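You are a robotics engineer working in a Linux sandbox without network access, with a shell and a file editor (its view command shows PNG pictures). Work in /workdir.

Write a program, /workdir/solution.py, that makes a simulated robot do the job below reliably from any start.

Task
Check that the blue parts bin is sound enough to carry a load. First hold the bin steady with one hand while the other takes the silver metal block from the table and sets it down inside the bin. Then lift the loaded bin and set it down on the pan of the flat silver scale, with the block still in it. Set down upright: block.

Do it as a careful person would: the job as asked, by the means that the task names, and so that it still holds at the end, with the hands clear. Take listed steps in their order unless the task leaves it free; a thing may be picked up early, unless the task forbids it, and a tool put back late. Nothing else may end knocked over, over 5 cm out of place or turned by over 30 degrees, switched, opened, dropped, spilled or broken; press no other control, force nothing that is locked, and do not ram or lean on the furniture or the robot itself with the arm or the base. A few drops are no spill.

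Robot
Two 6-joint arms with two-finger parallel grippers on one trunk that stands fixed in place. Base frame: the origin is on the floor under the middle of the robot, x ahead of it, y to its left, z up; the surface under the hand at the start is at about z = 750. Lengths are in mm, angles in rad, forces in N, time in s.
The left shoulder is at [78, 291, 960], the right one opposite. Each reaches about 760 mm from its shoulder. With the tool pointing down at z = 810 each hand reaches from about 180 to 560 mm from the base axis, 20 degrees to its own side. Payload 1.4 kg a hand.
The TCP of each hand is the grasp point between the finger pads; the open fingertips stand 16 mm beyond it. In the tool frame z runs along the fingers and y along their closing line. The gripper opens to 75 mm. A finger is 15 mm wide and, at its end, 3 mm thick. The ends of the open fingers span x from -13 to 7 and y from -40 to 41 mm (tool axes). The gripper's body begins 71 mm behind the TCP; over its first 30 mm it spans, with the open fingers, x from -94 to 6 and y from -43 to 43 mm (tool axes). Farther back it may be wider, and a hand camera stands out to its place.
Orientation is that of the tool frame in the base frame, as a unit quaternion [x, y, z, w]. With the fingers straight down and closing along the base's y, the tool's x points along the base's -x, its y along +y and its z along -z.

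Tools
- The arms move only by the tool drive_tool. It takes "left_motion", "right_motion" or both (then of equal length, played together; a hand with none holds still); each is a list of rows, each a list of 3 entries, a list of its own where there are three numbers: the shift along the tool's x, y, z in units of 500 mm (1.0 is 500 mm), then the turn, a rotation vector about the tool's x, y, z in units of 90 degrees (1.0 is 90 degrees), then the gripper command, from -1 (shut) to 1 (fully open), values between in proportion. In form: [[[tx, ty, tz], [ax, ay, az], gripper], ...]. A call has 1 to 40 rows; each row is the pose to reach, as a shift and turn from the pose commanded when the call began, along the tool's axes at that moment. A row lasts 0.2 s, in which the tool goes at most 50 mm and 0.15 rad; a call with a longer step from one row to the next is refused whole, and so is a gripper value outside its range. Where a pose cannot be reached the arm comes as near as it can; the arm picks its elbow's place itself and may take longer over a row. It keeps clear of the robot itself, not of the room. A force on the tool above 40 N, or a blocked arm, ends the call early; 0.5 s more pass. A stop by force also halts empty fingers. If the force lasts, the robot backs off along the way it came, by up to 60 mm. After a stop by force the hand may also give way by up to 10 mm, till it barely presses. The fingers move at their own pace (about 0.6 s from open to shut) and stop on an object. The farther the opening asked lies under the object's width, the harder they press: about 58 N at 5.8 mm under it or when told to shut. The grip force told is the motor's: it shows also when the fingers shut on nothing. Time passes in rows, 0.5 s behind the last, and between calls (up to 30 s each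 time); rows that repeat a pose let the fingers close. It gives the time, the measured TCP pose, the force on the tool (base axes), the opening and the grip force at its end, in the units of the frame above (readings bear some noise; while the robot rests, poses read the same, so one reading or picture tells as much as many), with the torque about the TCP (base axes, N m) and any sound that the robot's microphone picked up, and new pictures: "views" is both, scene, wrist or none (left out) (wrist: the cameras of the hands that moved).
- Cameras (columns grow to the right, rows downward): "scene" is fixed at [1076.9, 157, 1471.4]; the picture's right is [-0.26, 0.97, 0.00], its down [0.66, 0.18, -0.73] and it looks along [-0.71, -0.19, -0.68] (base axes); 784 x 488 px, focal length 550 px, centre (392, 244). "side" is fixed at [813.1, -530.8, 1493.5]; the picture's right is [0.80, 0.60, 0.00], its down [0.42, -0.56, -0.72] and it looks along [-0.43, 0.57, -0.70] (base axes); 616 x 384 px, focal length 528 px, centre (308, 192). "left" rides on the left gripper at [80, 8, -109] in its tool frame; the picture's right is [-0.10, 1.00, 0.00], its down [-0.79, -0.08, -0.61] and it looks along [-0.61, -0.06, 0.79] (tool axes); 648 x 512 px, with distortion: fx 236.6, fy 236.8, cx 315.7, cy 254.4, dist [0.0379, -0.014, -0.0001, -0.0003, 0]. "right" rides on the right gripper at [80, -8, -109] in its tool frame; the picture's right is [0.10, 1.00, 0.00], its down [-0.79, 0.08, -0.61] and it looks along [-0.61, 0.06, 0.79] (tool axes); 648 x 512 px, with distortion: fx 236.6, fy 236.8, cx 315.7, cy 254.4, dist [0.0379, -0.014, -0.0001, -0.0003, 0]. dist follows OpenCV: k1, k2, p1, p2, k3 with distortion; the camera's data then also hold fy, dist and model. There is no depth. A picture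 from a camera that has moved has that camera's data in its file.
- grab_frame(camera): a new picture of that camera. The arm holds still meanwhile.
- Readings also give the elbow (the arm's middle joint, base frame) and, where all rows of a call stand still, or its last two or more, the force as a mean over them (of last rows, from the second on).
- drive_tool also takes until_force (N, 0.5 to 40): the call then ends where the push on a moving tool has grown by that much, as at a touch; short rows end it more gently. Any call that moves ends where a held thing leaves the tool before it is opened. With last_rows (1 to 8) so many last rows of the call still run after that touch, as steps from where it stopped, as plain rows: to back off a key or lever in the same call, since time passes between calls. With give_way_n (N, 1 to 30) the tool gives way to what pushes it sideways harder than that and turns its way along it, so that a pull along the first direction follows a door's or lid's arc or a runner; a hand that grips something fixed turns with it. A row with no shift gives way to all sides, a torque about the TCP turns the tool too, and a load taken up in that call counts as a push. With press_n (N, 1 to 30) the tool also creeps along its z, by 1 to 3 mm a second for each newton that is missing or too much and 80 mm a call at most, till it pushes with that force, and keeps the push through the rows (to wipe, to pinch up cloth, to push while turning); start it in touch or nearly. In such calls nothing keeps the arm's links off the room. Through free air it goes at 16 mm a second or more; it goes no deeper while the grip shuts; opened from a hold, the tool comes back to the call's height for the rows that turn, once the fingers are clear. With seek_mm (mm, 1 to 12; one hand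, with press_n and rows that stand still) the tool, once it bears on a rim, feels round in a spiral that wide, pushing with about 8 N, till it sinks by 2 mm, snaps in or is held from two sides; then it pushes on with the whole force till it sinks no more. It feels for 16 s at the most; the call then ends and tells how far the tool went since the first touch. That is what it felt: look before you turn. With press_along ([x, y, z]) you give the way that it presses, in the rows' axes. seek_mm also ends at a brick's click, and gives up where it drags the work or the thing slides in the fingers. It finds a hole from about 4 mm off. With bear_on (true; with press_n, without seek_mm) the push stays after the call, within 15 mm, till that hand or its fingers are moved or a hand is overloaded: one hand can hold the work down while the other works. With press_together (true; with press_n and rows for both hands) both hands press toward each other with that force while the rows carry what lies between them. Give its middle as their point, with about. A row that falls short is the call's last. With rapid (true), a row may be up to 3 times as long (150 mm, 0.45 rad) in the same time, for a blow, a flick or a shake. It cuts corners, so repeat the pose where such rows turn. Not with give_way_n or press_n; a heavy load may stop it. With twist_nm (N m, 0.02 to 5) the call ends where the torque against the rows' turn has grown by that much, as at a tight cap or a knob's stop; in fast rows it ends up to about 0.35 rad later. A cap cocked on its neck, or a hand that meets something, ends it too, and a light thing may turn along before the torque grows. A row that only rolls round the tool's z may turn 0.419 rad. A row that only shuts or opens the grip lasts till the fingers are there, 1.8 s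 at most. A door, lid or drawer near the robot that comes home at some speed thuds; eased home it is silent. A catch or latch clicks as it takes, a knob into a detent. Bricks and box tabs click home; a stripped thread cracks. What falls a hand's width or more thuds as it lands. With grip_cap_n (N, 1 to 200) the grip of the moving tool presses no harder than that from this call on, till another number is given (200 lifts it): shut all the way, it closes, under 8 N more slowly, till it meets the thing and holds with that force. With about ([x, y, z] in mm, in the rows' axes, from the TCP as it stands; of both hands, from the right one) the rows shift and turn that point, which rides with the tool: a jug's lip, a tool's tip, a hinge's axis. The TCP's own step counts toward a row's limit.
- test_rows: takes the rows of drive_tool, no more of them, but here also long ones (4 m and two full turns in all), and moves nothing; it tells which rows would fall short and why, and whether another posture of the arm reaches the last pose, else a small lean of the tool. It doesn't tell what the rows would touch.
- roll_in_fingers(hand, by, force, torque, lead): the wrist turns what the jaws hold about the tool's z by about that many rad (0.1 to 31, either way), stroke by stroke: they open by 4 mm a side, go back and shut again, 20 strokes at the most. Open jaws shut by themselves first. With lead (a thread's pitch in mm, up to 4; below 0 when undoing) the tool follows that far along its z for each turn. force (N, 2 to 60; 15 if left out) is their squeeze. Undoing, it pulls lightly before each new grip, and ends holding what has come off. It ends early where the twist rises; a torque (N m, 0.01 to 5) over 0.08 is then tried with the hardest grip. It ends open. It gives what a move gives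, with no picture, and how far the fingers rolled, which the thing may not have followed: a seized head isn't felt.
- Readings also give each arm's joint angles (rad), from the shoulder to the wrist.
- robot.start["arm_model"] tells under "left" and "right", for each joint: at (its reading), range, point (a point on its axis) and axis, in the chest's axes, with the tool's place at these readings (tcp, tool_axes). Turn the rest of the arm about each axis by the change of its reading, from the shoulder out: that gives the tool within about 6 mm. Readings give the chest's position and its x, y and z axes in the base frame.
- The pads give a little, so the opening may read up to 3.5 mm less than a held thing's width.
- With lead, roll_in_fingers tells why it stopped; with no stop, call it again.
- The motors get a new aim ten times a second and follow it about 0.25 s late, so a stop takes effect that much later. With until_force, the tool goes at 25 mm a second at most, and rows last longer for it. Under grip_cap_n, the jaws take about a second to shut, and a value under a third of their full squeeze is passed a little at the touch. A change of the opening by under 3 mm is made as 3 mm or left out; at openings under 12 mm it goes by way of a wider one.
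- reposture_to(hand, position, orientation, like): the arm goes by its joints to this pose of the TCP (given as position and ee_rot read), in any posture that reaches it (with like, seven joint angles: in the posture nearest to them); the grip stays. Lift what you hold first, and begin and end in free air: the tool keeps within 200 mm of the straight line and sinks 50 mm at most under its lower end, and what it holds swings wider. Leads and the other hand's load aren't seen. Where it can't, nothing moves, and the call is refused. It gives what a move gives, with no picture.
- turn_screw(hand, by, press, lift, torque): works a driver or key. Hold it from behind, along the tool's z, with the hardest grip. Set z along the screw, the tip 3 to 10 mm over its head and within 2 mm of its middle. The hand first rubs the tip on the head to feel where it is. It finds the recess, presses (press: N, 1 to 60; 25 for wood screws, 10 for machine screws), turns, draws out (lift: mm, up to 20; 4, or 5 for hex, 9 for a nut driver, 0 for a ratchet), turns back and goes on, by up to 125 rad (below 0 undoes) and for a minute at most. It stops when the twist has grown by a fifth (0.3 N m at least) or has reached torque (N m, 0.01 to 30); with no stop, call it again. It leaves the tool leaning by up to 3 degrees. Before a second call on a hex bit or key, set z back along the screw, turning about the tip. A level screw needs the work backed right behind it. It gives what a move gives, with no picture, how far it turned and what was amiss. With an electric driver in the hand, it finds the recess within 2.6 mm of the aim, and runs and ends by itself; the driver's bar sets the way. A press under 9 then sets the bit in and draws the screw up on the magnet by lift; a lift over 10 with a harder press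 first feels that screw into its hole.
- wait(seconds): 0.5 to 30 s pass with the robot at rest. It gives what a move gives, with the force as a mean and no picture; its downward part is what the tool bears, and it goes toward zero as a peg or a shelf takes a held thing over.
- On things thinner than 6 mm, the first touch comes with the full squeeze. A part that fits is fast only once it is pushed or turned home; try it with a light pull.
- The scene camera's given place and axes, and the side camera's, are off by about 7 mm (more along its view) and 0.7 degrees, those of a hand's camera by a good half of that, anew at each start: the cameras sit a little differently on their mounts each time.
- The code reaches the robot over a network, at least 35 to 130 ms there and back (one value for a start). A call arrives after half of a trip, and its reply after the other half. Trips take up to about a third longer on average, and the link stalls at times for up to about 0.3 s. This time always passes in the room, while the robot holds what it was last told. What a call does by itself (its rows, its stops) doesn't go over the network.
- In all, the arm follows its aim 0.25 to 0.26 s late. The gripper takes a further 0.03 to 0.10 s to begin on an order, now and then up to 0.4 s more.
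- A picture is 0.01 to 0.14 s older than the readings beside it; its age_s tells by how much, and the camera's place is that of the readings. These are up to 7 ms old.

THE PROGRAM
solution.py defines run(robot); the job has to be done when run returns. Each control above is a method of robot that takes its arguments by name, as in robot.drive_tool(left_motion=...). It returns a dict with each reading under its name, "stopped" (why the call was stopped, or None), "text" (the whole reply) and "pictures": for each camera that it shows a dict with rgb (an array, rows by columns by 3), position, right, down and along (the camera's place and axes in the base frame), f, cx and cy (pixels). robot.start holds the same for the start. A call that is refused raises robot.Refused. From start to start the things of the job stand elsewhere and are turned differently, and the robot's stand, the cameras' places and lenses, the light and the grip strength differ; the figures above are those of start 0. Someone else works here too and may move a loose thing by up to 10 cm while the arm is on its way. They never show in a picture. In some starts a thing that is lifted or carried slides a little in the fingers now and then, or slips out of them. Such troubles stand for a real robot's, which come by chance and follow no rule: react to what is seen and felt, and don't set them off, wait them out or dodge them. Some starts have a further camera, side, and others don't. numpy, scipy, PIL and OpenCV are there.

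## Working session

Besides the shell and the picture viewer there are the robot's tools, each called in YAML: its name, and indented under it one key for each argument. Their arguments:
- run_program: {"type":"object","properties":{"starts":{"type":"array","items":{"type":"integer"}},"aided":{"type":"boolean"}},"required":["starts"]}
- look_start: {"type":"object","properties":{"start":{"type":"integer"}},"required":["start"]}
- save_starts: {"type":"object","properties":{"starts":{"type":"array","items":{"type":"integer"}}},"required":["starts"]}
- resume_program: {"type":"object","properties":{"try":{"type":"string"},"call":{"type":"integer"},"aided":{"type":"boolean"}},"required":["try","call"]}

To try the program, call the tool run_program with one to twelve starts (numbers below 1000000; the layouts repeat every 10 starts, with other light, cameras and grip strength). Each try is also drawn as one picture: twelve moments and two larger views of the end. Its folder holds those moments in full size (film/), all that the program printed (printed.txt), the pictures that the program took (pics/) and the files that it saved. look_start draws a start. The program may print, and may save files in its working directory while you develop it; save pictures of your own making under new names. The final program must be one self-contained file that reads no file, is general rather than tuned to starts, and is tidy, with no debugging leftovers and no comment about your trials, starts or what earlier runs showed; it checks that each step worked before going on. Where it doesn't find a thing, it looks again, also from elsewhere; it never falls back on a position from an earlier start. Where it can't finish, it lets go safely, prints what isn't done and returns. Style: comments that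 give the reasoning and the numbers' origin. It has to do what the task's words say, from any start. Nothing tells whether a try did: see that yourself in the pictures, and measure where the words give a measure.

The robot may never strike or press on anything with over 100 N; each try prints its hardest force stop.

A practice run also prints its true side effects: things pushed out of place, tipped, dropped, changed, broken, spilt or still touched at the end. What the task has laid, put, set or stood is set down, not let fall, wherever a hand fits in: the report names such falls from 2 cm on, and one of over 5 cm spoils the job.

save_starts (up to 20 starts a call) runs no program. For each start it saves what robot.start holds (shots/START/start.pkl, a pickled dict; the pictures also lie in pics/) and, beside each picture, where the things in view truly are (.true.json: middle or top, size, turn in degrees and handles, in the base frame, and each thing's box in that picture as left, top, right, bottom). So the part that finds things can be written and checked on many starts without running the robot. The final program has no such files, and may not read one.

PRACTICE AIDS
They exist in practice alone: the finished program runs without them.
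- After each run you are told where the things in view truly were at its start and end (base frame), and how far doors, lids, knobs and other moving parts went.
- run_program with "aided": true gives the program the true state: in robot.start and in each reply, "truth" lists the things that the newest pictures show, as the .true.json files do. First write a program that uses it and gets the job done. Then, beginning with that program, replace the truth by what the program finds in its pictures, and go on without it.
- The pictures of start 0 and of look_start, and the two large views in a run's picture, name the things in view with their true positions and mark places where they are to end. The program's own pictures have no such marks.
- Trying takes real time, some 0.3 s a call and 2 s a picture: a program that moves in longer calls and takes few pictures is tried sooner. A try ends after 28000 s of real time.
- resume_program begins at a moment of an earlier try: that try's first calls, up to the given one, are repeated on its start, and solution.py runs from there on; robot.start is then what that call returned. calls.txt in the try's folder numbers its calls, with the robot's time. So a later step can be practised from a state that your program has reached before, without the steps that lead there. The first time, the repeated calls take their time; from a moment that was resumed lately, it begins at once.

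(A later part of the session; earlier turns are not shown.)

run_program:
  starts: [7,11,12,13,14,15,16,18,19,20]
  aided: true

```text
start 7: the program ran to its end; ended at 489 s after 387 calls; force stops 0; side effects: none; picture: runs/007_start7/film.png
truly, at the start (base frame, mm): blue parts bin middle [440.0, -71.0, 812.0], turned -97.0 degrees; short test block middle [486.0, -202.0, 787.0], turned 49.0 degrees; cover bin top [440.0, -71.0, 754.0], turned -97.0 degrees; parts scale pan top [578.0, 180.0, 768.0], turned -90.0 degrees; parts scale tare button middle [474.0, 125.0, 769.0], slid to -0.0 (shut 0.0, open 2.0); parts scale middle [560.0, 180.0, 759.0], turned -90.0 degrees; usb stick middle [664.0, -417.0, 754.0], turned -20.0 degrees
truly, at the end (base frame, mm): blue parts bin middle [440.0, -71.0, 812.0], turned -97.0 degrees; short test block middle [486.0, -202.0, 787.0], turned 49.0 degrees; cover bin top [440.0, -71.0, 754.0], turned -97.0 degrees; parts scale pan top [578.0, 180.0, 768.0], turned -90.0 degrees; parts scale tare button middle [474.0, 125.0, 769.0], slid to -0.0 (shut 0.0, open 2.0); parts scale middle [560.0, 180.0, 759.0], turned -90.0 degrees; usb stick middle [664.0, -417.0, 754.0], turned -20.0 degrees
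truly, parts that move: parts scale tare button slides from 0 (shut) to 2 (open) mm: -0 at the start, -0 to -0 on the way, -0 at the end; power switch turns from 0 (shut) to 20 (open) degrees: 20 at the start, 20 to 20 on the way, 20 at the end
Trouble: the bin is not where it was.
Trouble: the bin is not where it was.
Trouble: the bin is not where it was.
Trouble: the bin is not where it was.
Trouble: the bin is not where it was.
Trouble: the bin is not where it was.
Trouble: the bin is not where it was.
Trouble: the bin is not where it was.
Trouble: the bin is not where it was.
Trouble: the bin is not where it was.
Trouble: the bin is not where it was.
Trouble: the bin is not where it was.
Trouble: the bin is not where it was.
Trouble: the bin is not where it was.
Trouble: the bin is not where it was.
Trouble: the bin is not where it was.
Trouble: the bin is not where it was.
Trouble: the bin is not where it was.
Trouble: the bin is not where it was.
Trouble: the bin is not where it was.
Trouble: the bin is not where it was.
Trouble: the bin is not where it was.
Trouble: the bin is not where it was.
Trouble: the bin is not where it was.
Trouble: the bin is not where it was.
Trouble: the bin is not where it was.
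Trouble: the bin is not where it was.
Trouble: the bin is not where it was.
Trouble: the bin is not where it was.
Trouble: the bin is not where it was.
Not done: the block does not stand in the bin, and the loaded bin is not on the scale's pan.

start 11: the program ran to its end; ended at 161 s after 120 calls; force stops 0; side effects: none; picture: runs/007_start11/film.png
truly, at the start (base frame, mm): blue parts bin middle [523.0, 33.0, 812.0], turned 21.0 degrees; short test block middle [269.0, -54.0, 787.0], turned -87.0 degrees; cover bin top [523.0, 33.0, 754.0], turned 21.0 degrees; parts scale pan top [677.0, 214.0, 768.0], turned -135.0 degrees; usb stick middle [316.0, -269.0, 754.0], turned -65.0 degrees; speed dial middle [488.0, -279.0, 804.0], turned to 70.0 degrees (shut 0.0, open 70.0); probe button middle [517.0, -248.0, 798.0], slid to -0.0 (shut 0.0, open 3.0); down button middle [538.0, -223.0, 798.0], slid to -0.0 (shut 0.0, open 3.0); parts scale tare button middle [565.0, 248.0, 769.0], slid to -0.0 (shut 0.0, open 2.0); power switch middle [573.0, -194.0, 798.0], turned to 20.0 degrees (shut 0.0, open 20.0); cycle button middle [539.0, -267.0, 798.0], slid to -0.0 (shut 0.0, open 3.0); up button middle [560.0, -241.0, 798.0], slid to -0.0 (shut 0.0, open 3.0); emergency stop middle [534.0, -317.0, 815.0], slid to 0.0 (shut 0.0, open 7.0); jog box middle [558.0, -260.0, 773.0], turned -129.0 degrees
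truly, at the end (base frame, mm): blue parts bin middle [673.0, 212.0, 830.0], turned 142.0 degrees; short test block middle [707.0, 275.0, 809.0], turned -37.0 degrees; cover bin top [673.0, 212.0, 772.0], turned 142.0 degrees; parts scale pan top [677.0, 214.0, 768.0], turned -135.0 degrees; speed dial middle [488.0, -279.0, 804.0], turned to 70.0 degrees (shut 0.0, open 70.0); usb stick middle [316.0, -269.0, 754.0], turned -65.0 degrees; emergency stop middle [534.0, -317.0, 815.0], slid to 0.0 (shut 0.0, open 7.0); probe button middle [517.0, -248.0, 798.0], slid to -0.0 (shut 0.0, open 3.0); cycle button middle [539.0, -267.0, 798.0], slid to -0.0 (shut 0.0, open 3.0); down button middle [538.0, -223.0, 798.0], slid to -0.0 (shut 0.0, open 3.0); up button middle [560.0, -241.0, 798.0], slid to -0.0 (shut 0.0, open 3.0); jog box middle [558.0, -260.0, 773.0], turned -129.0 degrees; power switch middle [573.0, -194.0, 798.0], turned to 20.0 degrees (shut 0.0, open 20.0); parts scale tare button middle [565.0, 248.0, 769.0], slid to -0.0 (shut 0.0, open 2.0); parts scale middle [665.0, 226.0, 759.0], turned -135.0 degrees
truly, parts that move: speed dial turns from 0 (shut) to 70 (open) degrees: 70 at the start, 70 to 70 on the way, 70 at the end; probe button slides from 0 (shut) to 3 (open) mm: -0 at the start, -0 to -0 on the way, -0 at the end; down button slides from 0 (shut) to 3 (open) mm: -0 at the start, -0 to -0 on the way, -0 at the end; parts scale tare button slides from 0 (shut) to 2 (open) mm: -0 at the start, -0 to -0 on the way, -0 at the end; power switch turns from 0 (shut) to 20 (open) degrees: 20 at the start, 20 to 20 on the way, 20 at the end; cycle button slides from 0 (shut) to 3 (open) mm: -0 at the start, -0 to -0 on the way, -0 at the end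; up button slides from 0 (shut) to 3 (open) mm: -0 at the start, -0 to -0 on the way, -0 at the end; emergency stop slides from 0 (shut) to 7 (open) mm: 0 at the start, 0 to 0 on the way, 0 at the end
Trouble: it slipped out of the right hand.
Done: the bin stands on the scale's pan with the block upright in it.

start 12: the program ran to its end; ended at 107 s after 87 calls; force stops 0; side effects: none; picture: runs/007_start12/film.png
truly, at the start (base frame, mm): blue parts bin middle [557.0, -27.0, 812.0], turned 28.0 degrees; short test block middle [474.0, -175.0, 787.0], turned -11.0 degrees; cover bin top [557.0, -27.0, 754.0], turned 28.0 degrees; parts scale pan top [713.0, 108.0, 768.0], turned -135.0 degrees; usb stick middle [352.0, -375.0, 754.0], turned -65.0 degrees; parts scale tare button middle [600.0, 142.0, 769.0], slid to -0.0 (shut 0.0, open 2.0); speed dial middle [523.0, -385.0, 804.0], turned to 70.0 degrees (shut 0.0, open 70.0); probe button middle [552.0, -354.0, 798.0], slid to -0.0 (shut 0.0, open 3.0); down button middle [573.0, -329.0, 798.0], slid to -0.0 (shut 0.0, open 3.0); power switch middle [609.0, -299.0, 798.0], turned to 20.0 degrees (shut 0.0, open 20.0); cycle button middle [575.0, -372.0, 798.0], slid to -0.0 (shut 0.0, open 3.0); up button middle [595.0, -347.0, 798.0], slid to -0.0 (shut 0.0, open 3.0); jog box middle [593.0, -366.0, 773.0], turned -129.0 degrees; emergency stop middle [569.0, -423.0, 815.0], slid to 0.0 (shut 0.0, open 7.0); parts scale middle [700.0, 120.0, 759.0], turned -135.0 degrees
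truly, at the end (base frame, mm): blue parts bin middle [728.0, 121.0, 830.0], turned 27.0 degrees; short test block middle [737.0, 56.0, 809.0], turned 16.0 degrees; cover bin top [728.0, 121.0, 772.0], turned 27.0 degrees; parts scale pan top [713.0, 108.0, 768.0], turned -135.0 degrees; usb stick middle [352.0, -375.0, 754.0], turned -65.0 degrees; speed dial middle [523.0, -385.0, 804.0], turned to 70.0 degrees (shut 0.0, open 70.0); probe button middle [552.0, -354.0, 798.0], slid to -0.0 (shut 0.0, open 3.0); down button middle [573.0, -329.0, 798.0], slid to -0.0 (shut 0.0, open 3.0); cycle button middle [575.0, -372.0, 798.0], slid to -0.0 (shut 0.0, open 3.0); emergency stop middle [569.0, -423.0, 815.0], slid to 0.0 (shut 0.0, open 7.0); parts scale tare button middle [600.0, 142.0, 769.0], slid to -0.0 (shut 0.0, open 2.0); up button middle [595.0, -347.0, 798.0], slid to -0.0 (shut 0.0, open 3.0); power switch middle [609.0, -299.0, 798.0], turned to 20.0 degrees (shut 0.0, open 20.0); jog box middle [593.0, -366.0, 773.0], turned -129.0 degrees
truly, parts that move: parts scale tare button slides from 0 (shut) to 2 (open) mm: -0 at the start, -0 to -0 on the way, -0 at the end; speed dial turns from 0 (shut) to 70 (open) degrees: 70 at the start, 70 to 70 on the way, 70 at the end; probe button slides from 0 (shut) to 3 (open) mm: -0 at the start, -0 to -0 on the way, -0 at the end; down button slides from 0 (shut) to 3 (open) mm: -0 at the start, -0 to -0 on the way, -0 at the end; power switch turns from 0 (shut) to 20 (open) degrees: 20 at the start, 20 to 20 on the way, 20 at the end; cycle button slides from 0 (shut) to 3 (open) mm: -0 at the start, -0 to -0 on the way, -0 at the end; up button slides from 0 (shut) to 3 (open) mm: -0 at the start, -0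 to -0 on the way, -0 at the end; emergency stop slides from 0 (shut) to 7 (open) mm: 0 at the start, 0 to 0 on the way, 0 at the end
Done: the bin stands on the scale's pan with the block upright in it.

start 13: the program ran to its end; ended at 108 s after 82 calls; force stops 0; side effects: none; picture: runs/007_start13/film.png
truly, at the start (base frame, mm): blue parts bin middle [413.0, -61.0, 812.0], turned -160.0 degrees; short test block middle [228.0, -272.0, 787.0], turned 118.0 degrees; cover bin top [413.0, -61.0, 754.0], turned -160.0 degrees; parts scale pan top [677.0, 72.0, 768.0], turned -135.0 degrees; down button middle [538.0, -364.0, 798.0], slid to -0.0 (shut 0.0, open 3.0); usb stick middle [316.0, -411.0, 754.0], turned -65.0 degrees; probe button middle [517.0, -390.0, 798.0], slid to -0.0 (shut 0.0, open 3.0); speed dial middle [488.0, -421.0, 804.0], turned to 70.0 degrees (shut 0.0, open 70.0); power switch middle [573.0, -335.0, 798.0], turned to 20.0 degrees (shut 0.0, open 20.0); up button middle [560.0, -382.0, 798.0], slid to -0.0 (shut 0.0, open 3.0); cycle button middle [539.0, -408.0, 798.0], slid to -0.0 (shut 0.0, open 3.0); jog box middle [558.0, -401.0, 773.0], turned -129.0 degrees; emergency stop middle [534.0, -458.0, 815.0], slid to 0.0 (shut 0.0, open 7.0); parts scale tare button middle [565.0, 107.0, 769.0], slid to -0.0 (shut 0.0, open 2.0)
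truly, at the end (base frame, mm): blue parts bin middle [689.0, 81.0, 830.0], turned -161.0 degrees; short test block middle [700.0, 41.0, 809.0], turned -116.0 degrees; cover bin top [689.0, 81.0, 772.0], turned -161.0 degrees; parts scale pan top [677.0, 72.0, 768.0], turned -135.0 degrees; usb stick middle [316.0, -411.0, 754.0], turned -65.0 degrees; speed dial middle [488.0, -421.0, 804.0], turned to 70.0 degrees (shut 0.0, open 70.0); probe button middle [517.0, -390.0, 798.0], slid to -0.0 (shut 0.0, open 3.0); down button middle [538.0, -364.0, 798.0], slid to -0.0 (shut 0.0, open 3.0); cycle button middle [539.0, -408.0, 798.0], slid to -0.0 (shut 0.0, open 3.0); emergency stop middle [534.0, -458.0, 815.0], slid to 0.0 (shut 0.0, open 7.0); up button middle [560.0, -382.0, 798.0], slid to -0.0 (shut 0.0, open 3.0); power switch middle [573.0, -335.0, 798.0], turned to 20.0 degrees (shut 0.0, open 20.0); jog box middle [558.0, -401.0, 773.0], turned -129.0 degrees; parts scale tare button middle [565.0, 107.0, 769.0], slid to -0.0 (shut 0.0, open 2.0)
truly, parts that move: down button slides from 0 (shut) to 3 (open) mm: -0 at the start, -0 to -0 on the way, -0 at the end; probe button slides from 0 (shut) to 3 (open) mm: -0 at the start, -0 to -0 on the way, -0 at the end; speed dial turns from 0 (shut) to 70 (open) degrees: 70 at the start, 70 to 70 on the way, 70 at the end; power switch turns from 0 (shut) to 20 (open) degrees: 20 at the start, 20 to 20 on the way, 20 at the end; up button slides from 0 (shut) to 3 (open) mm: -0 at the start, -0 to -0 on the way, -0 at the end; cycle button slides from 0 (shut) to 3 (open) mm: -0 at the start, -0 to -0 on the way, -0 at the end; emergency stop slides from 0 (shut) to 7 (open) mm: 0 at the start, 0 to 0 on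 the way, 0 at the end; parts scale tare button slides from 0 (shut) to 2 (open) mm: -0 at the start, -0 to -0 on the way, -0 at the end
Done: the bin stands on the scale's pan with the block upright in it.

start 14: the program ran to its end; ended at 104 s after 82 calls; force stops 0; side effects: none; picture: runs/007_start14/film.png
truly, at the start (base frame, mm): blue parts bin middle [491.0, -56.0, 812.0], turned 77.0 degrees; short test block middle [359.0, -187.0, 787.0], turned -56.0 degrees; cover bin top [491.0, -56.0, 754.0], turned 77.0 degrees; parts scale pan top [677.0, 143.0, 768.0], turned -135.0 degrees; usb stick middle [316.0, -340.0, 754.0], turned -65.0 degrees; parts scale tare button middle [565.0, 178.0, 769.0], slid to -0.0 (shut 0.0, open 2.0); speed dial middle [488.0, -350.0, 804.0], turned to 70.0 degrees (shut 0.0, open 70.0); probe button middle [517.0, -319.0, 798.0], slid to -0.0 (shut 0.0, open 3.0); down button middle [538.0, -293.0, 798.0], slid to -0.0 (shut 0.0, open 3.0); power switch middle [573.0, -264.0, 798.0], turned to 20.0 degrees (shut 0.0, open 20.0); cycle button middle [539.0, -337.0, 798.0], slid to -0.0 (shut 0.0, open 3.0); up button middle [560.0, -311.0, 798.0], slid to -0.0 (shut 0.0, open 3.0); jog box middle [558.0, -330.0, 773.0], turned -129.0 degrees; emergency stop middle [534.0, -387.0, 815.0], slid to 0.0 (shut 0.0, open 7.0); parts scale middle [665.0, 156.0, 759.0], turned -135.0 degrees
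truly, at the end (base frame, mm): blue parts bin middle [684.0, 136.0, 830.0], turned 135.0 degrees; short test block middle [707.0, 166.0, 809.0], turned 31.0 degrees; cover bin top [684.0, 136.0, 772.0], turned 135.0 degrees; parts scale pan top [677.0, 143.0, 768.0], turned -135.0 degrees; usb stick middle [316.0, -340.0, 754.0], turned -65.0 degrees; speed dial middle [488.0, -350.0, 804.0], turned to 70.0 degrees (shut 0.0, open 70.0); probe button middle [517.0, -319.0, 798.0], slid to -0.0 (shut 0.0, open 3.0); emergency stop middle [534.0, -387.0, 815.0], slid to 0.0 (shut 0.0, open 7.0); down button middle [538.0, -293.0, 798.0], slid to -0.0 (shut 0.0, open 3.0); cycle button middle [539.0, -337.0, 798.0], slid to -0.0 (shut 0.0, open 3.0); up button middle [560.0, -311.0, 798.0], slid to -0.0 (shut 0.0, open 3.0); jog box middle [558.0, -330.0, 773.0], turned -129.0 degrees; power switch middle [573.0, -264.0, 798.0], turned to 20.0 degrees (shut 0.0, open 20.0); parts scale tare button middle [565.0, 178.0, 769.0], slid to -0.0 (shut 0.0, open 2.0); parts scale middle [665.0, 156.0, 759.0], turned -135.0 degrees
truly, parts that move: parts scale tare button slides from 0 (shut) to 2 (open) mm: -0 at the start, -0 to -0 on the way, -0 at the end; speed dial turns from 0 (shut) to 70 (open) degrees: 70 at the start, 70 to 70 on the way, 70 at the end; probe button slides from 0 (shut) to 3 (open) mm: -0 at the start, -0 to -0 on the way, -0 at the end; down button slides from 0 (shut) to 3 (open) mm: -0 at the start, -0 to -0 on the way, -0 at the end; power switch turns from 0 (shut) to 20 (open) degrees: 20 at the start, 20 to 20 on the way, 20 at the end; cycle button slides from 0 (shut) to 3 (open) mm: -0 at the start, -0 to -0 on the way, -0 at the end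; up button slides from 0 (shut) to 3 (open) mm: -0 at the start, -0 to -0 on the way, -0 at the end; emergency stop slides from 0 (shut) to 7 (open) mm: 0 at the start, 0 to 0 on the way, 0 at the end
Done: the bin stands on the scale's pan with the block upright in it.

start 15: the program ran to its end; ended at 464 s after 391 calls; force stops 0; side effects: none; picture: runs/007_start15/film.png
truly, at the start (base frame, mm): blue parts bin middle [438.0, -13.0, 812.0], turned -115.0 degrees; short test block middle [259.0, -96.0, 787.0], turned -86.0 degrees; cover bin top [438.0, -13.0, 754.0], turned -115.0 degrees; parts scale pan top [677.0, 143.0, 768.0], turned -135.0 degrees; usb stick middle [316.0, -340.0, 754.0], turned -65.0 degrees; parts scale tare button middle [565.0, 177.0, 769.0], slid to -0.0 (shut 0.0, open 2.0); down button middle [538.0, -293.0, 798.0], slid to -0.0 (shut 0.0, open 3.0); probe button middle [517.0, -319.0, 798.0], slid to -0.0 (shut 0.0, open 3.0); speed dial middle [488.0, -350.0, 804.0], turned to 70.0 degrees (shut 0.0, open 70.0); power switch middle [573.0, -264.0, 798.0], turned to 20.0 degrees (shut 0.0, open 20.0); up button middle [560.0, -312.0, 798.0], slid to -0.0 (shut 0.0, open 3.0); cycle button middle [539.0, -337.0, 798.0], slid to -0.0 (shut 0.0, open 3.0); jog box middle [558.0, -330.0, 773.0], turned -129.0 degrees; emergency stop middle [534.0, -387.0, 815.0], slid to 0.0 (shut 0.0, open 7.0); parts scale middle [665.0, 156.0, 759.0], turned -135.0 degrees
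truly, at the end (base frame, mm): blue parts bin middle [445.0, -19.0, 812.0], turned -116.0 degrees; short test block middle [259.0, -96.0, 787.0], turned -86.0 degrees; cover bin top [445.0, -19.0, 754.0], turned -116.0 degrees; parts scale pan top [677.0, 143.0, 768.0], turned -135.0 degrees; usb stick middle [316.0, -340.0, 754.0], turned -65.0 degrees; speed dial middle [488.0, -350.0, 804.0], turned to 70.0 degrees (shut 0.0, open 70.0); probe button middle [517.0, -319.0, 798.0], slid to -0.0 (shut 0.0, open 3.0); emergency stop middle [534.0, -387.0, 815.0], slid to 0.0 (shut 0.0, open 7.0); down button middle [538.0, -293.0, 798.0], slid to -0.0 (shut 0.0, open 3.0); cycle button middle [539.0, -337.0, 798.0], slid to -0.0 (shut 0.0, open 3.0); up button middle [560.0, -312.0, 798.0], slid to -0.0 (shut 0.0, open 3.0); jog box middle [558.0, -330.0, 773.0], turned -129.0 degrees; power switch middle [573.0, -264.0, 798.0], turned to 20.0 degrees (shut 0.0, open 20.0); parts scale tare button middle [565.0, 177.0, 769.0], slid to -0.0 (shut 0.0, open 2.0); parts scale middle [665.0, 156.0, 759.0], turned -135.0 degrees
truly, parts that move: parts scale tare button slides from 0 (shut) to 2 (open) mm: -0 at the start, -0 to -0 on the way, -0 at the end; down button slides from 0 (shut) to 3 (open) mm: -0 at the start, -0 to -0 on the way, -0 at the end; probe button slides from 0 (shut) to 3 (open) mm: -0 at the start, -0 to -0 on the way, -0 at the end; speed dial turns from 0 (shut) to 70 (open) degrees: 70 at the start, 70 to 70 on the way, 70 at the end; power switch turns from 0 (shut) to 20 (open) degrees: 20 at the start, 20 to 20 on the way, 20 at the end; up button slides from 0 (shut) to 3 (open) mm: -0 at the start, -0 to -0 on the way, -0 at the end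; cycle button slides from 0 (shut) to 3 (open) mm: -0 at the start, -0 to -0 on the way, -0 at the end; emergency stop slides from 0 (shut) to 7 (open) mm: 0 at the start, 0 to 0 on the way, 0 at the end
Trouble: something keeps the left hand from the bin.
Trouble: the bin is not where it was.
Trouble: the bin is not where it was.
Trouble: the bin is not where it was.
Trouble: the bin is not where it was.
Trouble: the bin is not where it was.
Trouble: the bin is not where it was.
Trouble: the bin is not where it was.
Trouble: the bin is not where it was.
Trouble: the bin is not where it was.
Trouble: the bin is not where it was.
Trouble: the bin is not where it was.
Trouble: the bin is not where it was.
Trouble: the bin is not where it was.
Trouble: the bin is not where it was.
Trouble: the bin is not where it was.
Trouble: the bin is not where it was.
Trouble: the bin is not where it was.
Trouble: the bin is not where it was.
Trouble: the bin is not where it was.
Trouble: the bin is not where it was.
Trouble: the bin is not where it was.
Trouble: the bin is not where it was.
Trouble: the bin is not where it was.
Trouble: the bin is not where it was.
Trouble: the bin is not where it was.
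Trouble: the bin is not where it was.
Trouble: the bin is not where it was.
Trouble: the bin is not where it was.
Trouble: the bin is not where it was.
Not done: the block does not stand in the bin, and the loaded bin is not on the scale's pan.

start 16: the program ran to its end; ended at 124 s after 85 calls; force stops 0; side effects: none; picture: runs/007_start16/film.png
truly, at the start (base frame, mm): blue parts bin middle [467.0, 5.0, 812.0], turned 36.0 degrees; short test block middle [269.0, -102.0, 787.0], turned -166.0 degrees; cover bin top [467.0, 5.0, 754.0], turned 36.0 degrees; parts scale pan top [677.0, 143.0, 768.0], turned -135.0 degrees; usb stick middle [316.0, -340.0, 754.0], turned -65.0 degrees; speed dial middle [488.0, -350.0, 804.0], turned to 70.0 degrees (shut 0.0, open 70.0); probe button middle [517.0, -319.0, 798.0], slid to -0.0 (shut 0.0, open 3.0); parts scale tare button middle [565.0, 177.0, 769.0], slid to -0.0 (shut 0.0, open 2.0); down button middle [538.0, -293.0, 798.0], slid to -0.0 (shut 0.0, open 3.0); power switch middle [573.0, -264.0, 798.0], turned to 20.0 degrees (shut 0.0, open 20.0); cycle button middle [539.0, -337.0, 798.0], slid to -0.0 (shut 0.0, open 3.0); up button middle [560.0, -312.0, 798.0], slid to -0.0 (shut 0.0, open 3.0); jog box middle [558.0, -330.0, 773.0], turned -129.0 degrees; emergency stop middle [534.0, -387.0, 815.0], slid to 0.0 (shut 0.0, open 7.0); parts scale middle [665.0, 156.0, 759.0], turned -135.0 degrees
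truly, at the end (base frame, mm): blue parts bin middle [683.0, 136.0, 830.0], turned 139.0 degrees; short test block middle [721.0, 162.0, 809.0], turned -147.0 degrees; cover bin top [683.0, 136.0, 772.0], turned 139.0 degrees; parts scale pan top [690.0, 161.0, 768.0], turned -126.0 degrees; usb stick middle [316.0, -340.0, 754.0], turned -65.0 degrees; speed dial middle [488.0, -350.0, 804.0], turned to 70.0 degrees (shut 0.0, open 70.0); probe button middle [517.0, -319.0, 798.0], slid to -0.0 (shut 0.0, open 3.0); emergency stop middle [534.0, -387.0, 815.0], slid to 0.0 (shut 0.0, open 7.0); down button middle [538.0, -293.0, 798.0], slid to -0.0 (shut 0.0, open 3.0); cycle button middle [539.0, -337.0, 798.0], slid to -0.0 (shut 0.0, open 3.0); up button middle [560.0, -312.0, 798.0], slid to -0.0 (shut 0.0, open 3.0); jog box middle [558.0, -330.0, 773.0], turned -129.0 degrees; power switch middle [573.0, -264.0, 798.0], turned to 20.0 degrees (shut 0.0, open 20.0); parts scale tare button middle [573.0, 178.0, 769.0], slid to -0.0 (shut 0.0, open 2.0); parts scale middle [675.0, 171.0, 759.0], turned -126.0 degrees
truly, parts that move: speed dial turns from 0 (shut) to 70 (open) degrees: 70 at the start, 70 to 70 on the way, 70 at the end; probe button slides from 0 (shut) to 3 (open) mm: -0 at the start, -0 to -0 on the way, -0 at the end; parts scale tare button slides from 0 (shut) to 2 (open) mm: -0 at the start, -0 to -0 on the way, -0 at the end; down button slides from 0 (shut) to 3 (open) mm: -0 at the start, -0 to -0 on the way, -0 at the end; power switch turns from 0 (shut) to 20 (open) degrees: 20 at the start, 20 to 20 on the way, 20 at the end; cycle button slides from 0 (shut) to 3 (open) mm: -0 at the start, -0 to -0 on the way, -0 at the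 end; up button slides from 0 (shut) to 3 (open) mm: -0 at the start, -0 to -0 on the way, -0 at the end; emergency stop slides from 0 (shut) to 7 (open) mm: 0 at the start, 0 to 0 on the way, 0 at the end
Done: the bin stands on the scale's pan with the block upright in it.

start 18: the program ran to its end; ended at 112 s after 86 calls; force stops 0; side effects: none; picture: runs/007_start18/film.png
truly, at the start (base frame, mm): blue parts bin middle [445.0, -28.0, 812.0], turned -158.0 degrees; short test block middle [316.0, -151.0, 787.0], turned -83.0 degrees; cover bin top [445.0, -28.0, 754.0], turned -158.0 degrees; parts scale pan top [713.0, 108.0, 768.0], turned -135.0 degrees; usb stick middle [352.0, -375.0, 754.0], turned -65.0 degrees; parts scale tare button middle [600.0, 142.0, 769.0], slid to -0.0 (shut 0.0, open 2.0); down button middle [573.0, -329.0, 798.0], slid to -0.0 (shut 0.0, open 3.0); probe button middle [552.0, -354.0, 798.0], slid to -0.0 (shut 0.0, open 3.0); speed dial middle [523.0, -385.0, 804.0], turned to 70.0 degrees (shut 0.0, open 70.0); power switch middle [609.0, -299.0, 798.0], turned to 20.0 degrees (shut 0.0, open 20.0); up button middle [595.0, -347.0, 798.0], slid to -0.0 (shut 0.0, open 3.0); cycle button middle [575.0, -372.0, 798.0], slid to -0.0 (shut 0.0, open 3.0); jog box middle [593.0, -366.0, 773.0], turned -129.0 degrees; emergency stop middle [569.0, -423.0, 815.0], slid to 0.0 (shut 0.0, open 7.0); parts scale middle [700.0, 120.0, 759.0], turned -135.0 degrees
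truly, at the end (base frame, mm): blue parts bin middle [722.0, 130.0, 830.0], turned -155.0 degrees; short test block middle [734.0, 108.0, 809.0], turned -152.0 degrees; usb stick middle [352.0, -375.0, 754.0], turned -65.0 degrees; speed dial middle [523.0, -385.0, 804.0], turned to 70.0 degrees (shut 0.0, open 70.0); probe button middle [552.0, -354.0, 798.0], slid to -0.0 (shut 0.0, open 3.0); down button middle [573.0, -329.0, 798.0], slid to -0.0 (shut 0.0, open 3.0); cycle button middle [575.0, -372.0, 798.0], slid to -0.0 (shut 0.0, open 3.0); emergency stop middle [569.0, -423.0, 815.0], slid to 0.0 (shut 0.0, open 7.0); up button middle [595.0, -347.0, 798.0], slid to -0.0 (shut 0.0, open 3.0); power switch middle [609.0, -299.0, 798.0], turned to 20.0 degrees (shut 0.0, open 20.0); jog box middle [593.0, -366.0, 773.0], turned -129.0 degrees; parts scale tare button middle [600.0, 142.0, 769.0], slid to -0.0 (shut 0.0, open 2.0)
truly, parts that move: parts scale tare button slides from 0 (shut) to 2 (open) mm: -0 at the start, -0 to -0 on the way, -0 at the end; down button slides from 0 (shut) to 3 (open) mm: -0 at the start, -0 to -0 on the way, -0 at the end; probe button slides from 0 (shut) to 3 (open) mm: -0 at the start, -0 to -0 on the way, -0 at the end; speed dial turns from 0 (shut) to 70 (open) degrees: 70 at the start, 70 to 70 on the way, 70 at the end; power switch turns from 0 (shut) to 20 (open) degrees: 20 at the start, 20 to 20 on the way, 20 at the end; up button slides from 0 (shut) to 3 (open) mm: -0 at the start, -0 to -0 on the way, -0 at the end; cycle button slides from 0 (shut) to 3 (open) mm: -0 at the start, -0 to -0 on the way, -0 at the end; emergency stop slides from 0 (shut) to 7 (open) mm: 0 at the start, 0 to 0 on the way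, 0 at the end
Done: the bin stands on the scale's pan with the block upright in it.

start 19: the program ran to its end; ended at 234 s after 157 calls; force stops 0; side effects: none; picture: runs/007_start19/film.png
truly, at the start (base frame, mm): blue parts bin middle [474.0, 4.0, 812.0], turned -132.0 degrees; short test block middle [313.0, -159.0, 787.0], turned -174.0 degrees; cover bin top [474.0, 4.0, 754.0], turned -132.0 degrees; parts scale pan top [677.0, 143.0, 768.0], turned -135.0 degrees; usb stick middle [316.0, -340.0, 754.0], turned -65.0 degrees; speed dial middle [488.0, -350.0, 804.0], turned to 70.0 degrees (shut 0.0, open 70.0); probe button middle [517.0, -319.0, 798.0], slid to -0.0 (shut 0.0, open 3.0); down button middle [538.0, -293.0, 798.0], slid to -0.0 (shut 0.0, open 3.0); parts scale tare button middle [565.0, 178.0, 769.0], slid to -0.0 (shut 0.0, open 2.0); power switch middle [573.0, -264.0, 798.0], turned to 20.0 degrees (shut 0.0, open 20.0); cycle button middle [539.0, -337.0, 798.0], slid to -0.0 (shut 0.0, open 3.0); up button middle [560.0, -311.0, 798.0], slid to -0.0 (shut 0.0, open 3.0); jog box middle [558.0, -330.0, 773.0], turned -129.0 degrees; emergency stop middle [534.0, -387.0, 815.0], slid to 0.0 (shut 0.0, open 7.0); parts scale middle [665.0, 156.0, 759.0], turned -135.0 degrees
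truly, at the end (base frame, mm): blue parts bin middle [695.0, 139.0, 830.0], turned -161.0 degrees; short test block middle [713.0, 88.0, 809.0], turned -70.0 degrees; cover bin top [695.0, 139.0, 772.0], turned -161.0 degrees; parts scale pan top [677.0, 143.0, 768.0], turned -135.0 degrees; speed dial middle [488.0, -350.0, 804.0], turned to 70.0 degrees (shut 0.0, open 70.0); usb stick middle [316.0, -340.0, 754.0], turned -65.0 degrees; probe button middle [517.0, -319.0, 798.0], slid to -0.0 (shut 0.0, open 3.0); emergency stop middle [534.0, -387.0, 815.0], slid to 0.0 (shut 0.0, open 7.0); down button middle [538.0, -293.0, 798.0], slid to -0.0 (shut 0.0, open 3.0); cycle button middle [539.0, -337.0, 798.0], slid to -0.0 (shut 0.0, open 3.0); up button middle [560.0, -311.0, 798.0], slid to -0.0 (shut 0.0, open 3.0); jog box middle [558.0, -330.0, 773.0], turned -129.0 degrees; power switch middle [573.0, -264.0, 798.0], turned to 20.0 degrees (shut 0.0, open 20.0); parts scale tare button middle [565.0, 178.0, 769.0], slid to -0.0 (shut 0.0, open 2.0); parts scale middle [665.0, 156.0, 759.0], turned -135.0 degrees
truly, parts that move: speed dial turns from 0 (shut) to 70 (open) degrees: 70 at the start, 70 to 70 on the way, 70 at the end; probe button slides from 0 (shut) to 3 (open) mm: -0 at the start, -0 to -0 on the way, -0 at the end; down button slides from 0 (shut) to 3 (open) mm: -0 at the start, -0 to -0 on the way, -0 at the end; parts scale tare button slides from 0 (shut) to 2 (open) mm: -0 at the start, -0 to -0 on the way, -0 at the end; power switch turns from 0 (shut) to 20 (open) degrees: 20 at the start, 20 to 20 on the way, 20 at the end; cycle button slides from 0 (shut) to 3 (open) mm: -0 at the start, -0 to -0 on the way, -0 at the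 end; up button slides from 0 (shut) to 3 (open) mm: -0 at the start, -0 to -0 on the way, -0 at the end; emergency stop slides from 0 (shut) to 7 (open) mm: 0 at the start, 0 to 0 on the way, 0 at the end
Trouble: it slipped out of the right hand.
Trouble: the right hand did not get hold of the block.
Done: the bin stands on the scale's pan with the block upright in it.

start 20: the program ran to its end; ended at 109 s after 83 calls; force stops 0; side effects: none; picture: runs/007_start20/film.png
truly, at the start (base frame, mm): blue parts bin middle [491.0, -40.0, 812.0], turned -103.0 degrees; short test block middle [273.0, -114.0, 787.0], turned 56.0 degrees; cover bin top [491.0, -40.0, 754.0], turned -103.0 degrees; parts scale pan top [677.0, 143.0, 768.0], turned -135.0 degrees; usb stick middle [316.0, -340.0, 754.0], turned -65.0 degrees; parts scale tare button middle [565.0, 178.0, 769.0], slid to -0.0 (shut 0.0, open 2.0); speed dial middle [488.0, -350.0, 804.0], turned to 70.0 degrees (shut 0.0, open 70.0); emergency stop middle [534.0, -387.0, 815.0], slid to 0.0 (shut 0.0, open 7.0); probe button middle [517.0, -319.0, 798.0], slid to -0.0 (shut 0.0, open 3.0); cycle button middle [539.0, -337.0, 798.0], slid to -0.0 (shut 0.0, open 3.0); down button middle [538.0, -293.0, 798.0], slid to -0.0 (shut 0.0, open 3.0); up button middle [560.0, -311.0, 798.0], slid to -0.0 (shut 0.0, open 3.0); jog box middle [558.0, -330.0, 773.0], turned -129.0 degrees; parts scale middle [665.0, 156.0, 759.0], turned -135.0 degrees; power switch middle [573.0, -264.0, 798.0], turned to 20.0 degrees (shut 0.0, open 20.0)
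truly, at the end (base frame, mm): blue parts bin middle [675.0, 140.0, 830.0], turned -41.0 degrees; short test block middle [700.0, 178.0, 809.0], turned 124.0 degrees; cover bin top [675.0, 140.0, 772.0], turned -41.0 degrees; parts scale pan top [677.0, 143.0, 768.0], turned -135.0 degrees; usb stick middle [316.0, -340.0, 754.0], turned -65.0 degrees; speed dial middle [488.0, -350.0, 804.0], turned to 70.0 degrees (shut 0.0, open 70.0); probe button middle [517.0, -319.0, 798.0], slid to -0.0 (shut 0.0, open 3.0); emergency stop middle [534.0, -387.0, 815.0], slid to 0.0 (shut 0.0, open 7.0); down button middle [538.0, -293.0, 798.0], slid to -0.0 (shut 0.0, open 3.0); cycle button middle [539.0, -337.0, 798.0], slid to -0.0 (shut 0.0, open 3.0); up button middle [560.0, -311.0, 798.0], slid to -0.0 (shut 0.0, open 3.0); jog box middle [558.0, -330.0, 773.0], turned -129.0 degrees; power switch middle [573.0, -264.0, 798.0], turned to 20.0 degrees (shut 0.0, open 20.0); parts scale tare button middle [565.0, 178.0, 769.0], slid to -0.0 (shut 0.0, open 2.0); parts scale middle [665.0, 156.0, 759.0], turned -135.0 degrees
truly, parts that move: parts scale tare button slides from 0 (shut) to 2 (open) mm: -0 at the start, -0 to -0 on the way, -0 at the end; speed dial turns from 0 (shut) to 70 (open) degrees: 70 at the start, 70 to 70 on the way, 70 at the end; emergency stop slides from 0 (shut) to 7 (open) mm: 0 at the start, 0 to 0 on the way, 0 at the end; probe button slides from 0 (shut) to 3 (open) mm: -0 at the start, -0 to -0 on the way, -0 at the end; cycle button slides from 0 (shut) to 3 (open) mm: -0 at the start, -0 to -0 on the way, -0 at the end; down button slides from 0 (shut) to 3 (open) mm: -0 at the start, -0 to -0 on the way, -0 at the end; up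 button slides from 0 (shut) to 3 (open) mm: -0 at the start, -0 to -0 on the way, -0 at the end; power switch turns from 0 (shut) to 20 (open) degrees: 20 at the start, 20 to 20 on the way, 20 at the end
Done: the bin stands on the scale's pan with the block upright in it.
```

```bash
cd /workdir; for s in 7 15; do echo "== $s"; head -16 runs/007_start$s/log.txt | cut -c1-150; done; echo == 16; cut -c1-150 runs/007_start16/log.txt
```

```text
== 7
0 0s see_bin 1.77 (444 -72 813 y-96 t0) [440 -71 812 y-97 t0] sc si le[-7,0,-1,-1,-2,-1] ri[-3,-6,-3,-1,2,-3]
0 0s see_scale 2.35 (576 178 768 y-90 t0) [578 180 768 y-90 t0] sc si le ri
0 0s see_block 1.35 (483 -204 787 y-42 t0) [486 -202 787 y49 t0] sc si ri[-2,-5,-3,-1,2,-2]
5 14s see_bin 1.59 (438 -72 813 y-97 t0) [440 -71 812 y-97 t0] sc si le[-9,-4,-5,-1,-3,-1]
9 17s see_bin 1.34 (438 -72 813 y83 t0) [440 -71 812 y-97 t0] sc si le[-10,-5,-4,-1,-2,-1]
## Trouble: the bin is not where it was.
14 22s see_bin 2.18 (439 -72 813 y-96 t0) [440 -71 812 y-97 t0] sc si le[-3,6,0,1,-2,-1] ri[-4,-1,0,1,4,-1]
14 22s see_scale inf (576 178 768 y-90 t0) [578 180 768 y-90 t0] 
14 22s see_block 1.26 (486 -203 787 y-41 t0) [486 -202 787 y49 t0] sc si ri[-3,0,-1,1,4,-1]
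18 30s see_bin 1.62 (440 -72 813 y-97 t0) [440 -71 812 y-97 t0] sc si le[-11,-4,0,1,-2,-1]
22 34s see_bin 1.35 (440 -71 813 y83 t0) [440 -71 812 y-97 t0] sc si le[-11,-6,-3,0,-2,-1]
## Trouble: the bin is not where it was.
27 39s see_bin 2.17 (440 -72 813 y-96 t0) [440 -71 812 y-97 t0] sc si le[-3,6,-1,1,-2,-1] ri[-3,-1,-1,1,4,-1]
27 39s see_scale inf (576 178 768 y-90 t0) [578 180 768 y-90 t0] 
27 39s see_block 1.25 (487 -202 787 y-41 t0) [486 -202 787 y49 t0] sc si ri[-2,0,-1,1,4,-1]
31 47s see_bin 1.62 (441 -72 813 y-97 t0) [440 -71 812 y-97 t0] sc si le[-10,-4,0,1,-3,-1]
== 15
0 0s see_bin 1.48 (440 -19 812 y-116 t0) [438 -13 812 y-115 t0] sc si le[0,5,4,-1,3,2]
0 0s see_scale 1.63 (682 138 768 y-135 t0) [677 143 768 y-135 t0] sc si
0 0s see_block 1.54 (260 -96 787 y4 t0) [259 -96 787 y-86 t0] sc le[1,7,6,-1,3,2] ri[8,4,0,2,-1,2]
5 13s see_bin 1.61 (440 -17 813 y-116 t0) [438 -13 812 y-115 t0] sc si le[0,3,4,5,3,-1]
9 17s see_bin 1.38 (440 -17 813 y-116 t0) [438 -13 812 y-115 t0] sc si le[-1,3,-3,4,2,-2]
## Trouble: something keeps the left hand from the bin.
18 29s see_bin 1.81 (448 -22 813 y-117 t0) [445 -19 812 y-116 t0] sc si le[-1,-4,5,-3,2,0] ri[-3,-3,3,-2,-5,2]
18 29s see_scale inf (682 138 768 y-135 t0) [677 143 768 y-135 t0] 
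18 29s see_block 1.41 (260 -98 787 y4 t0) [259 -96 787 y-86 t0] sc le[-1,-4,6,-4,3,0] ri[-2,-3,5,-2,-5,2]
22 37s see_bin 1.20 (448 -23 813 y-117 t0) [445 -19 812 y-116 t0] sc si
26 40s see_bin 1.12 (448 -22 812 y63 t0) [445 -19 812 y-116 t0] sc si
## Trouble: the bin is not where it was.
31 45s see_bin 1.90 (447 -22 812 y-117 t0) [445 -19 812 y-116 t0] sc si le[-2,-4,4,-3,2,0] ri[-3,-3,2,-2,-5,2]
31 45s see_scale inf (682 138 768 y-135 t0) [677 143 768 y-135 t0] 
31 45s see_block 1.41 (259 -97 787 y3 t0) [259 -96 787 y-86 t0] sc le[-2,-4,5,-3,3,0] ri[-2,-3,4,-1,-5,2]
35 52s see_bin 1.19 (447 -22 813 y-117 t0) [445 -19 812 y-116 t0] sc si
== 16
0 0s see_bin 2.11 (470 9 813 y35 t0) [467 5 812 y36 t0] sc si le[0,2,1,-1,-2,-2] ri[0,-2,-1,-1,-1,2]
0 0s see_scale 1.84 (682 144 768 y-135 t0) [677 143 768 y-135 t0] sc si le
0 0s see_block 1.90 (270 -97 787 y14 t0) [269 -102 787 y-166 t0] sc si le[2,1,2,-1,-2,-2] ri[1,0,1,-2,-1,1]
5 14s see_bin 1.98 (470 7 812 y35 t0) [467 5 812 y36 t0] sc si le[0,4,-2,-1,-2,-2]
9 18s see_bin 1.72 (469 8 812 y35 t0) [467 5 812 y36 t0] sc si le[-1,-1,1,0,-2,-1]
12 26s take bin left open 2.9 grip [ 72.3  19.2 100.8] 58
15 26s see_bin 1.73 (472 9 812 y35 t0) [469 5 813 y35 t1] sc si ri[-3,-2,0,-2,0,1]
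19 31s see_block 1.04 (269 -97 787 y13 t0) [269 -102 787 y-166 t0] si ri[2,-1,1,-2,-2,0]
23 34s see_block 0.53 (267 -97 788 y13 t0) [269 -102 787 y-166 t0] ri[3,-1,1,-1,-2,0]
26 40s take block right open 35.6 grip [ 0.6 -0.4 22.3] 25
29 44s watch_block 0.73 (266 -97 934 y12 t4) [267 -100 932 y-166 t3] grip [ 1.5  0.8 24.3] 20
31 52s watch_block 0.69 (486 -30 934 y-70 t4) [481 -30 932 y112 t2] grip [ 0.7  2.6 30.6] 17
34 59s set_down (487 -34 792 y-70 t0) held (489 -33 793 y-70 t1) F [-1.6, -1.7, 3.8]
40 68s see_bin 1.77 (471 8 812 y35 t0) [469 5 813 y35 t0] sc si ri[-3,-3,-2,-1,0,1]
40 68s see_scale inf (682 144 768 y-135 t0) [677 143 768 y-135 t0] 
40 68s see_block 1.00 (487 -34 792 y-72 t0) [485 -37 792 y110 t0] sc si
49 79s watch_bin 0.86 (471 9 854 y35 t2) [470 4 855 y36 t2] blk [486 -37 834 y110 t2]
49 79s see_scale inf (682 144 768 y-135 t0) [677 143 768 y-135 t0] 
55 84s watch_bin 0.81 (525 41 858 y34 t4) [522 37 859 y35 t4] blk [537 -4 835 y109 t4]
55 84s see_scale inf (682 144 768 y-135 t0) [677 143 768 y-135 t0] 
62 94s watch_bin 0.87 (586 74 863 y67 t1) [583 69 863 y67 t1] blk [620 42 842 y142 t1]
62 94s see_scale inf (682 144 768 y-135 t0) [690 161 768 y-126 t0] 
67 100s watch_bin 0.84 (632 105 855 y100 t1) [629 101 855 y100 t1] blk [674 99 833 y175 t1]
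67 100s see_scale inf (682 144 768 y-135 t0) [690 161 768 y-126 t0] 
72 106s watch_bin 0.80 (690 141 854 y138 t1) [687 137 853 y139 t1] blk [724 163 831 y-147 t1]
72 106s see_scale inf (682 144 768 y-135 t0) [690 161 768 y-126 t0] 
76 108s watch_bin 0.81 (688 140 851 y138 t0) [685 136 851 y139 t1] blk [722 162 829 y-147 t1]
78 114s set_down (686 140 768 y138 t0) held (685 142 765 y138 t1) F [-4.4, 2.9, 0.9]
85 123s see_bin 2.34 (687 139 831 y139 t0) [683 136 830 y139 t0] sc si le[-6,4,2,0,-4,-1] ri[-3,-4,-2,-2,-1,1]
85 123s see_scale inf (682 144 768 y-135 t0) [690 161 768 y-126 t0] 
85 123s see_block 0.94 (725 170 810 y33 t0) [721 162 809 y-147 t0] sc si
## Done: the bin stands on the scale's pan with the block upright in it.
```

```bash
cd /workdir && for s in 11 19; do echo "== $s"; grep -v see_scale runs/007_start$s/log.txt | cut -c1-140 | head -42; done
```

```text
== 11
0 0s see_bin 1.76 (528 37 813 y21 t0) [523 33 812 y21 t0] sc si ri[-1,4,3,3,-2,0]
0 0s see_block 1.82 (271 -51 787 y3 t0) [269 -54 787 y-87 t0] sc si le[3,-1,4,-2,-1,-1] ri[0,7,4,3,-2,0]
5 14s see_bin 1.78 (527 37 813 y21 t0) [523 33 812 y21 t0] sc si le[1,4,3,-2,-1,0]
9 17s see_bin 1.56 (527 37 813 y21 t0) [523 33 812 y21 t0] sc si le[0,6,4,-2,-1,0]
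13 25s take bin left open 2.9 grip [ 72.4  17.9 101.2] 52
16 25s see_bin 1.75 (528 37 813 y21 t0) [524 33 813 y21 t0] sc si ri[-4,-1,7,1,-4,0]
20 30s see_block 1.39 (271 -50 787 y3 t0) [269 -54 787 y-87 t0] sc si ri[-3,8,7,3,-2,-1]
24 33s see_block 0.99 (271 -51 787 y3 t0) [269 -54 787 y-87 t0] si ri[-2,11,8,2,-2,-1]
27 39s take block right open 35.6 grip [ 1.2  0.4 26.8] 35
  STOP stopped in row 7 (right hand): the held thing left the tool; the commanded pose is now the measured one
## Trouble: it slipped out of the right hand.
34 47s see_bin 1.51 (527 36 813 y21 t0) [523 32 813 y21 t0] sc si ri[-2,-3,6,1,-4,0]
34 47s see_block 1.53 (259 -60 787 y3 t0) [257 -64 787 y-86 t0] sc si ri[0,-3,8,1,-3,-1]
35 54s look_at True right [257.9 -42.  787.5] [-0.   0.7  0.7]
38 54s see_block 0.92 (248 -58 787 y27 t0) [257 -64 787 y-86 t0] si ri[29,9,-4,6,-10,3]
40 62s look_at True right [240.7 -60.8 787.5] [-0.7 -0.   0.7]
43 62s see_block 1.42 (259 -61 787 y4 t0) [257 -64 787 y-86 t0] sc si ri[-1,9,4,3,-1,0]
44 66s find_top known True (259 -60 787 y3 t0) [257 -64 787 y-86 t0]
48 69s see_block 1.48 (259 -61 787 y2 t0) [257 -64 787 y-86 t0] sc si ri[-3,8,9,2,-2,-1]
52 72s see_block 1.02 (258 -61 788 y3 t0) [257 -64 787 y-86 t0] si ri[-3,11,8,2,-1,-1]
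55 78s take block right open 35.6 grip [-0.3 -0.3 23.7] 35
58 82s watch_block 0.68 (259 -63 932 y3 t1) [257 -66 931 y-86 t1] grip [-0.5  0.2 26.9] 34
61 90s watch_block 0.76 (551 -26 932 y-69 t1) [553 -30 929 y-158 t1] grip [-1.6  1.3 28.7] 33
65 97s set_down (551 -25 792 y-69 t0) held (555 -25 794 y-69 t1) F [2.4, 1.1, 4.4]
71 105s see_bin 1.76 (527 36 813 y21 t0) [523 32 812 y21 t0] sc si ri[-7,1,11,0,-3,0]
71 105s see_block 1.07 (563 -26 791 y-67 t0) [559 -29 791 y-158 t0] sc si
80 116s watch_bin 0.91 (529 36 856 y22 t1) [524 32 854 y22 t1] blk [562 -29 833 y-158 t1]
85 120s watch_bin 0.90 (569 78 864 y21 t1) [564 74 863 y21 t1] blk [600 12 842 y-159 t1]
91 127s watch_bin 0.79 (603 126 854 y61 t6) [598 123 853 y61 t6] blk [662 100 825 y-119 t6]
97 135s watch_bin 0.74 (642 169 862 y99 t2) [638 164 863 y98 t1] blk [706 186 841 y-81 t1]
102 140s watch_bin 0.84 (666 188 867 y120 t0) [662 184 866 y120 t1] blk [718 229 846 y-59 t1]
107 145s watch_bin 0.85 (686 218 861 y143 t1) [681 213 859 y144 t1] blk [714 277 838 y-36 t1]
111 146s watch_bin 0.83 (682 219 848 y144 t2) [677 214 846 y144 t1] blk [710 277 825 y-35 t1]
113 152s set_down (682 217 768 y143 t0) held (679 220 768 y143 t1) F [-5.1, 2.3, 0.9]
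120 161s see_bin 1.55 (678 217 830 y142 t0) [673 212 830 y142 t0] sc si le[-3,10,6,-1,-3,-1]
120 161s see_block 1.15 (713 280 809 y51 t0) [707 275 809 y-37 t0] sc si
## Done: the bin stands on the scale's pan with the block upright in it.
== 19
0 0s see_bin 1.88 (476 0 812 y-133 t0) [474 4 812 y-132 t0] sc si le[5,-5,-6,-3,-2,2] ri[-5,-6,-1,-1,1,-1]
0 0s see_block 1.79 (316 -165 787 y5 t0) [313 -159 787 y-174 t0] sc si le[4,-6,-5,-3,-3,1] ri[-2,-8,3,-1,1,-1]
5 15s see_bin 1.69 (478 -1 812 y-133 t0) [474 4 812 y-132 t0] sc si le[-2,-11,2,-3,-3,1]
9 18s see_bin 1.61 (478 -1 812 y-133 t0) [474 4 812 y-132 t0] sc si le[-3,-11,8,-3,-2,0]
13 26s take bin left open 2.7 grip [ 72.  -30.  100.6] 58
16 26s see_bin 1.58 (479 0 812 y-133 t0) [476 4 813 y-132 t0] sc si ri[-7,-4,-3,2,3,0]
20 32s see_block 0.98 (317 -165 787 y6 t0) [313 -159 787 y-174 t0] sc ri[-5,-13,-3,1,2,0]
24 34s see_block 0.99 (316 -163 787 y6 t0) [313 -159 787 y-174 t0] sc ri[-3,-17,-2,-1,3,0]
27 41s take block right open 35.7 grip [ 1.8 -0.7 26.9] 34
  STOP stopped in row 10 (right hand): the held thing left the tool; the commanded pose is now the measured one
## Trouble: it slipped out of the right hand.
33 48s see_bin 1.63 (480 1 812 y-133 t0) [477 5 813 y-133 t0] sc si ri[-8,-2,-6,2,2,0]
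33 48s see_block 1.21 (354 -196 768 y27 t90) [351 -192 768 y-152 t90] sc ri[-7,-3,-4,2,3,0]
33 48s find_top known True (354 -196 768 y27 t90) [351 -192 768 y-152 t90]
37 58s see_block 1.02 (353 -196 768 y27 t90) [351 -192 768 y-152 t90] sc ri[3,-5,4,2,0,-1]
41 60s see_block 0.00 None [322 -271 768 y-152 t90] 
## Trouble: the right hand did not get hold of the block.
51 80s see_bin 1.60 (480 2 813 y-133 t0) [477 5 813 y-133 t0] sc si ri[-8,-1,-5,2,2,0]
51 80s see_block 0.79 (300 -289 768 y27 t90) [296 -283 768 y-153 t90] sc
55 89s see_block 0.88 (279 -287 768 y27 t90) [296 -283 768 y-153 t90] ri[-7,-1,3,2,3,0]
59 92s see_block 0.89 (278 -288 768 y28 t90) [296 -283 768 y-153 t90] ri[-7,-1,7,3,3,0]
61 97s take block right open 35.7 grip [ 1.4  5.3 14.9] 58
64 100s watch_block 0.73 (276 -292 820 y28 t89) [291 -286 819 y-153 t89] grip [ 3.8  5.6 14.1] 58
68 114s watch_block 0.67 (360 -249 823 y140 t1) [362 -248 808 y-40 t3] grip [ 4.3  6.2 13.5] 59
71 119s set_down (360 -250 788 y140 t0) held (373 -242 801 y141 t6) F [-5.3, -2.8, 13.7]
77 125s see_bin 1.60 (481 2 813 y-133 t0) [477 5 813 y-133 t0] sc si ri[-9,-1,-2,1,3,0]
77 125s see_block 1.09 (379 -248 787 y138 t0) [376 -243 787 y-42 t0] sc ri[-8,-2,-3,2,3,-1]
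81 129s see_block 1.14 (378 -247 787 y138 t0) [376 -243 787 y-42 t0] sc ri[-7,-4,-4,1,3,-1]
85 132s see_block 0.76 (377 -242 788 y138 t0) [376 -243 787 y-42 t0] ri[-7,-4,-4,1,3,-1]
88 138s take block right open 35.7 grip [ 0.1  0.8 22.4] 35
91 142s watch_block 0.67 (378 -248 936 y138 t0) [377 -247 934 y-43 t1] grip [ 3.7 -1.6 21.2] 34
93 147s watch_block 0.80 (516 -31 941 y137 t2) [516 -37 936 y-43 t3] grip [ 4.4 -1.5 21.2] 34
96 153s set_down (513 -28 792 y137 t0) held (517 -25 796 y137 t1) F [3.5, 2.0, 5.8]
103 164s see_bin 1.59 (481 3 813 y-133 t0) [477 5 812 y-133 t0] sc si ri[-9,-2,-8,2,2,0]
103 164s see_block 0.82 (521 -34 791 y138 t0) [518 -31 791 y-41 t0] sc si
112 176s watch_bin 0.90 (482 1 853 y-134 t1) [479 3 852 y-134 t1] blk [519 -35 831 y-42 t1]
117 180s watch_bin 0.89 (533 38 861 y-133 t0) [530 40 861 y-133 t0] blk [570 3 840 y-41 t0]
122 183s watch_bin 0.87 (588 73 861 y-143 t1) [583 74 860 y-143 t1] blk [617 31 838 y-51 t1]
127 187s watch_bin 0.86 (638 109 863 y-154 t1) [635 111 861 y-154 t0] blk [659 62 840 y-62 t0]
132 191s watch_bin 0.82 (700 134 860 y-161 t0) [696 137 858 y-161 t0] blk [714 86 837 y-70 t0]
136 193s watch_bin 0.83 (696 136 850 y-161 t0) [693 139 848 y-161 t1] blk [711 87 828 y-70 t1]
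138 198s set_down (698 135 768 y-161 t0) held (696 135 767 y-161 t0) F [2.5, 1.1, 0.6]
```

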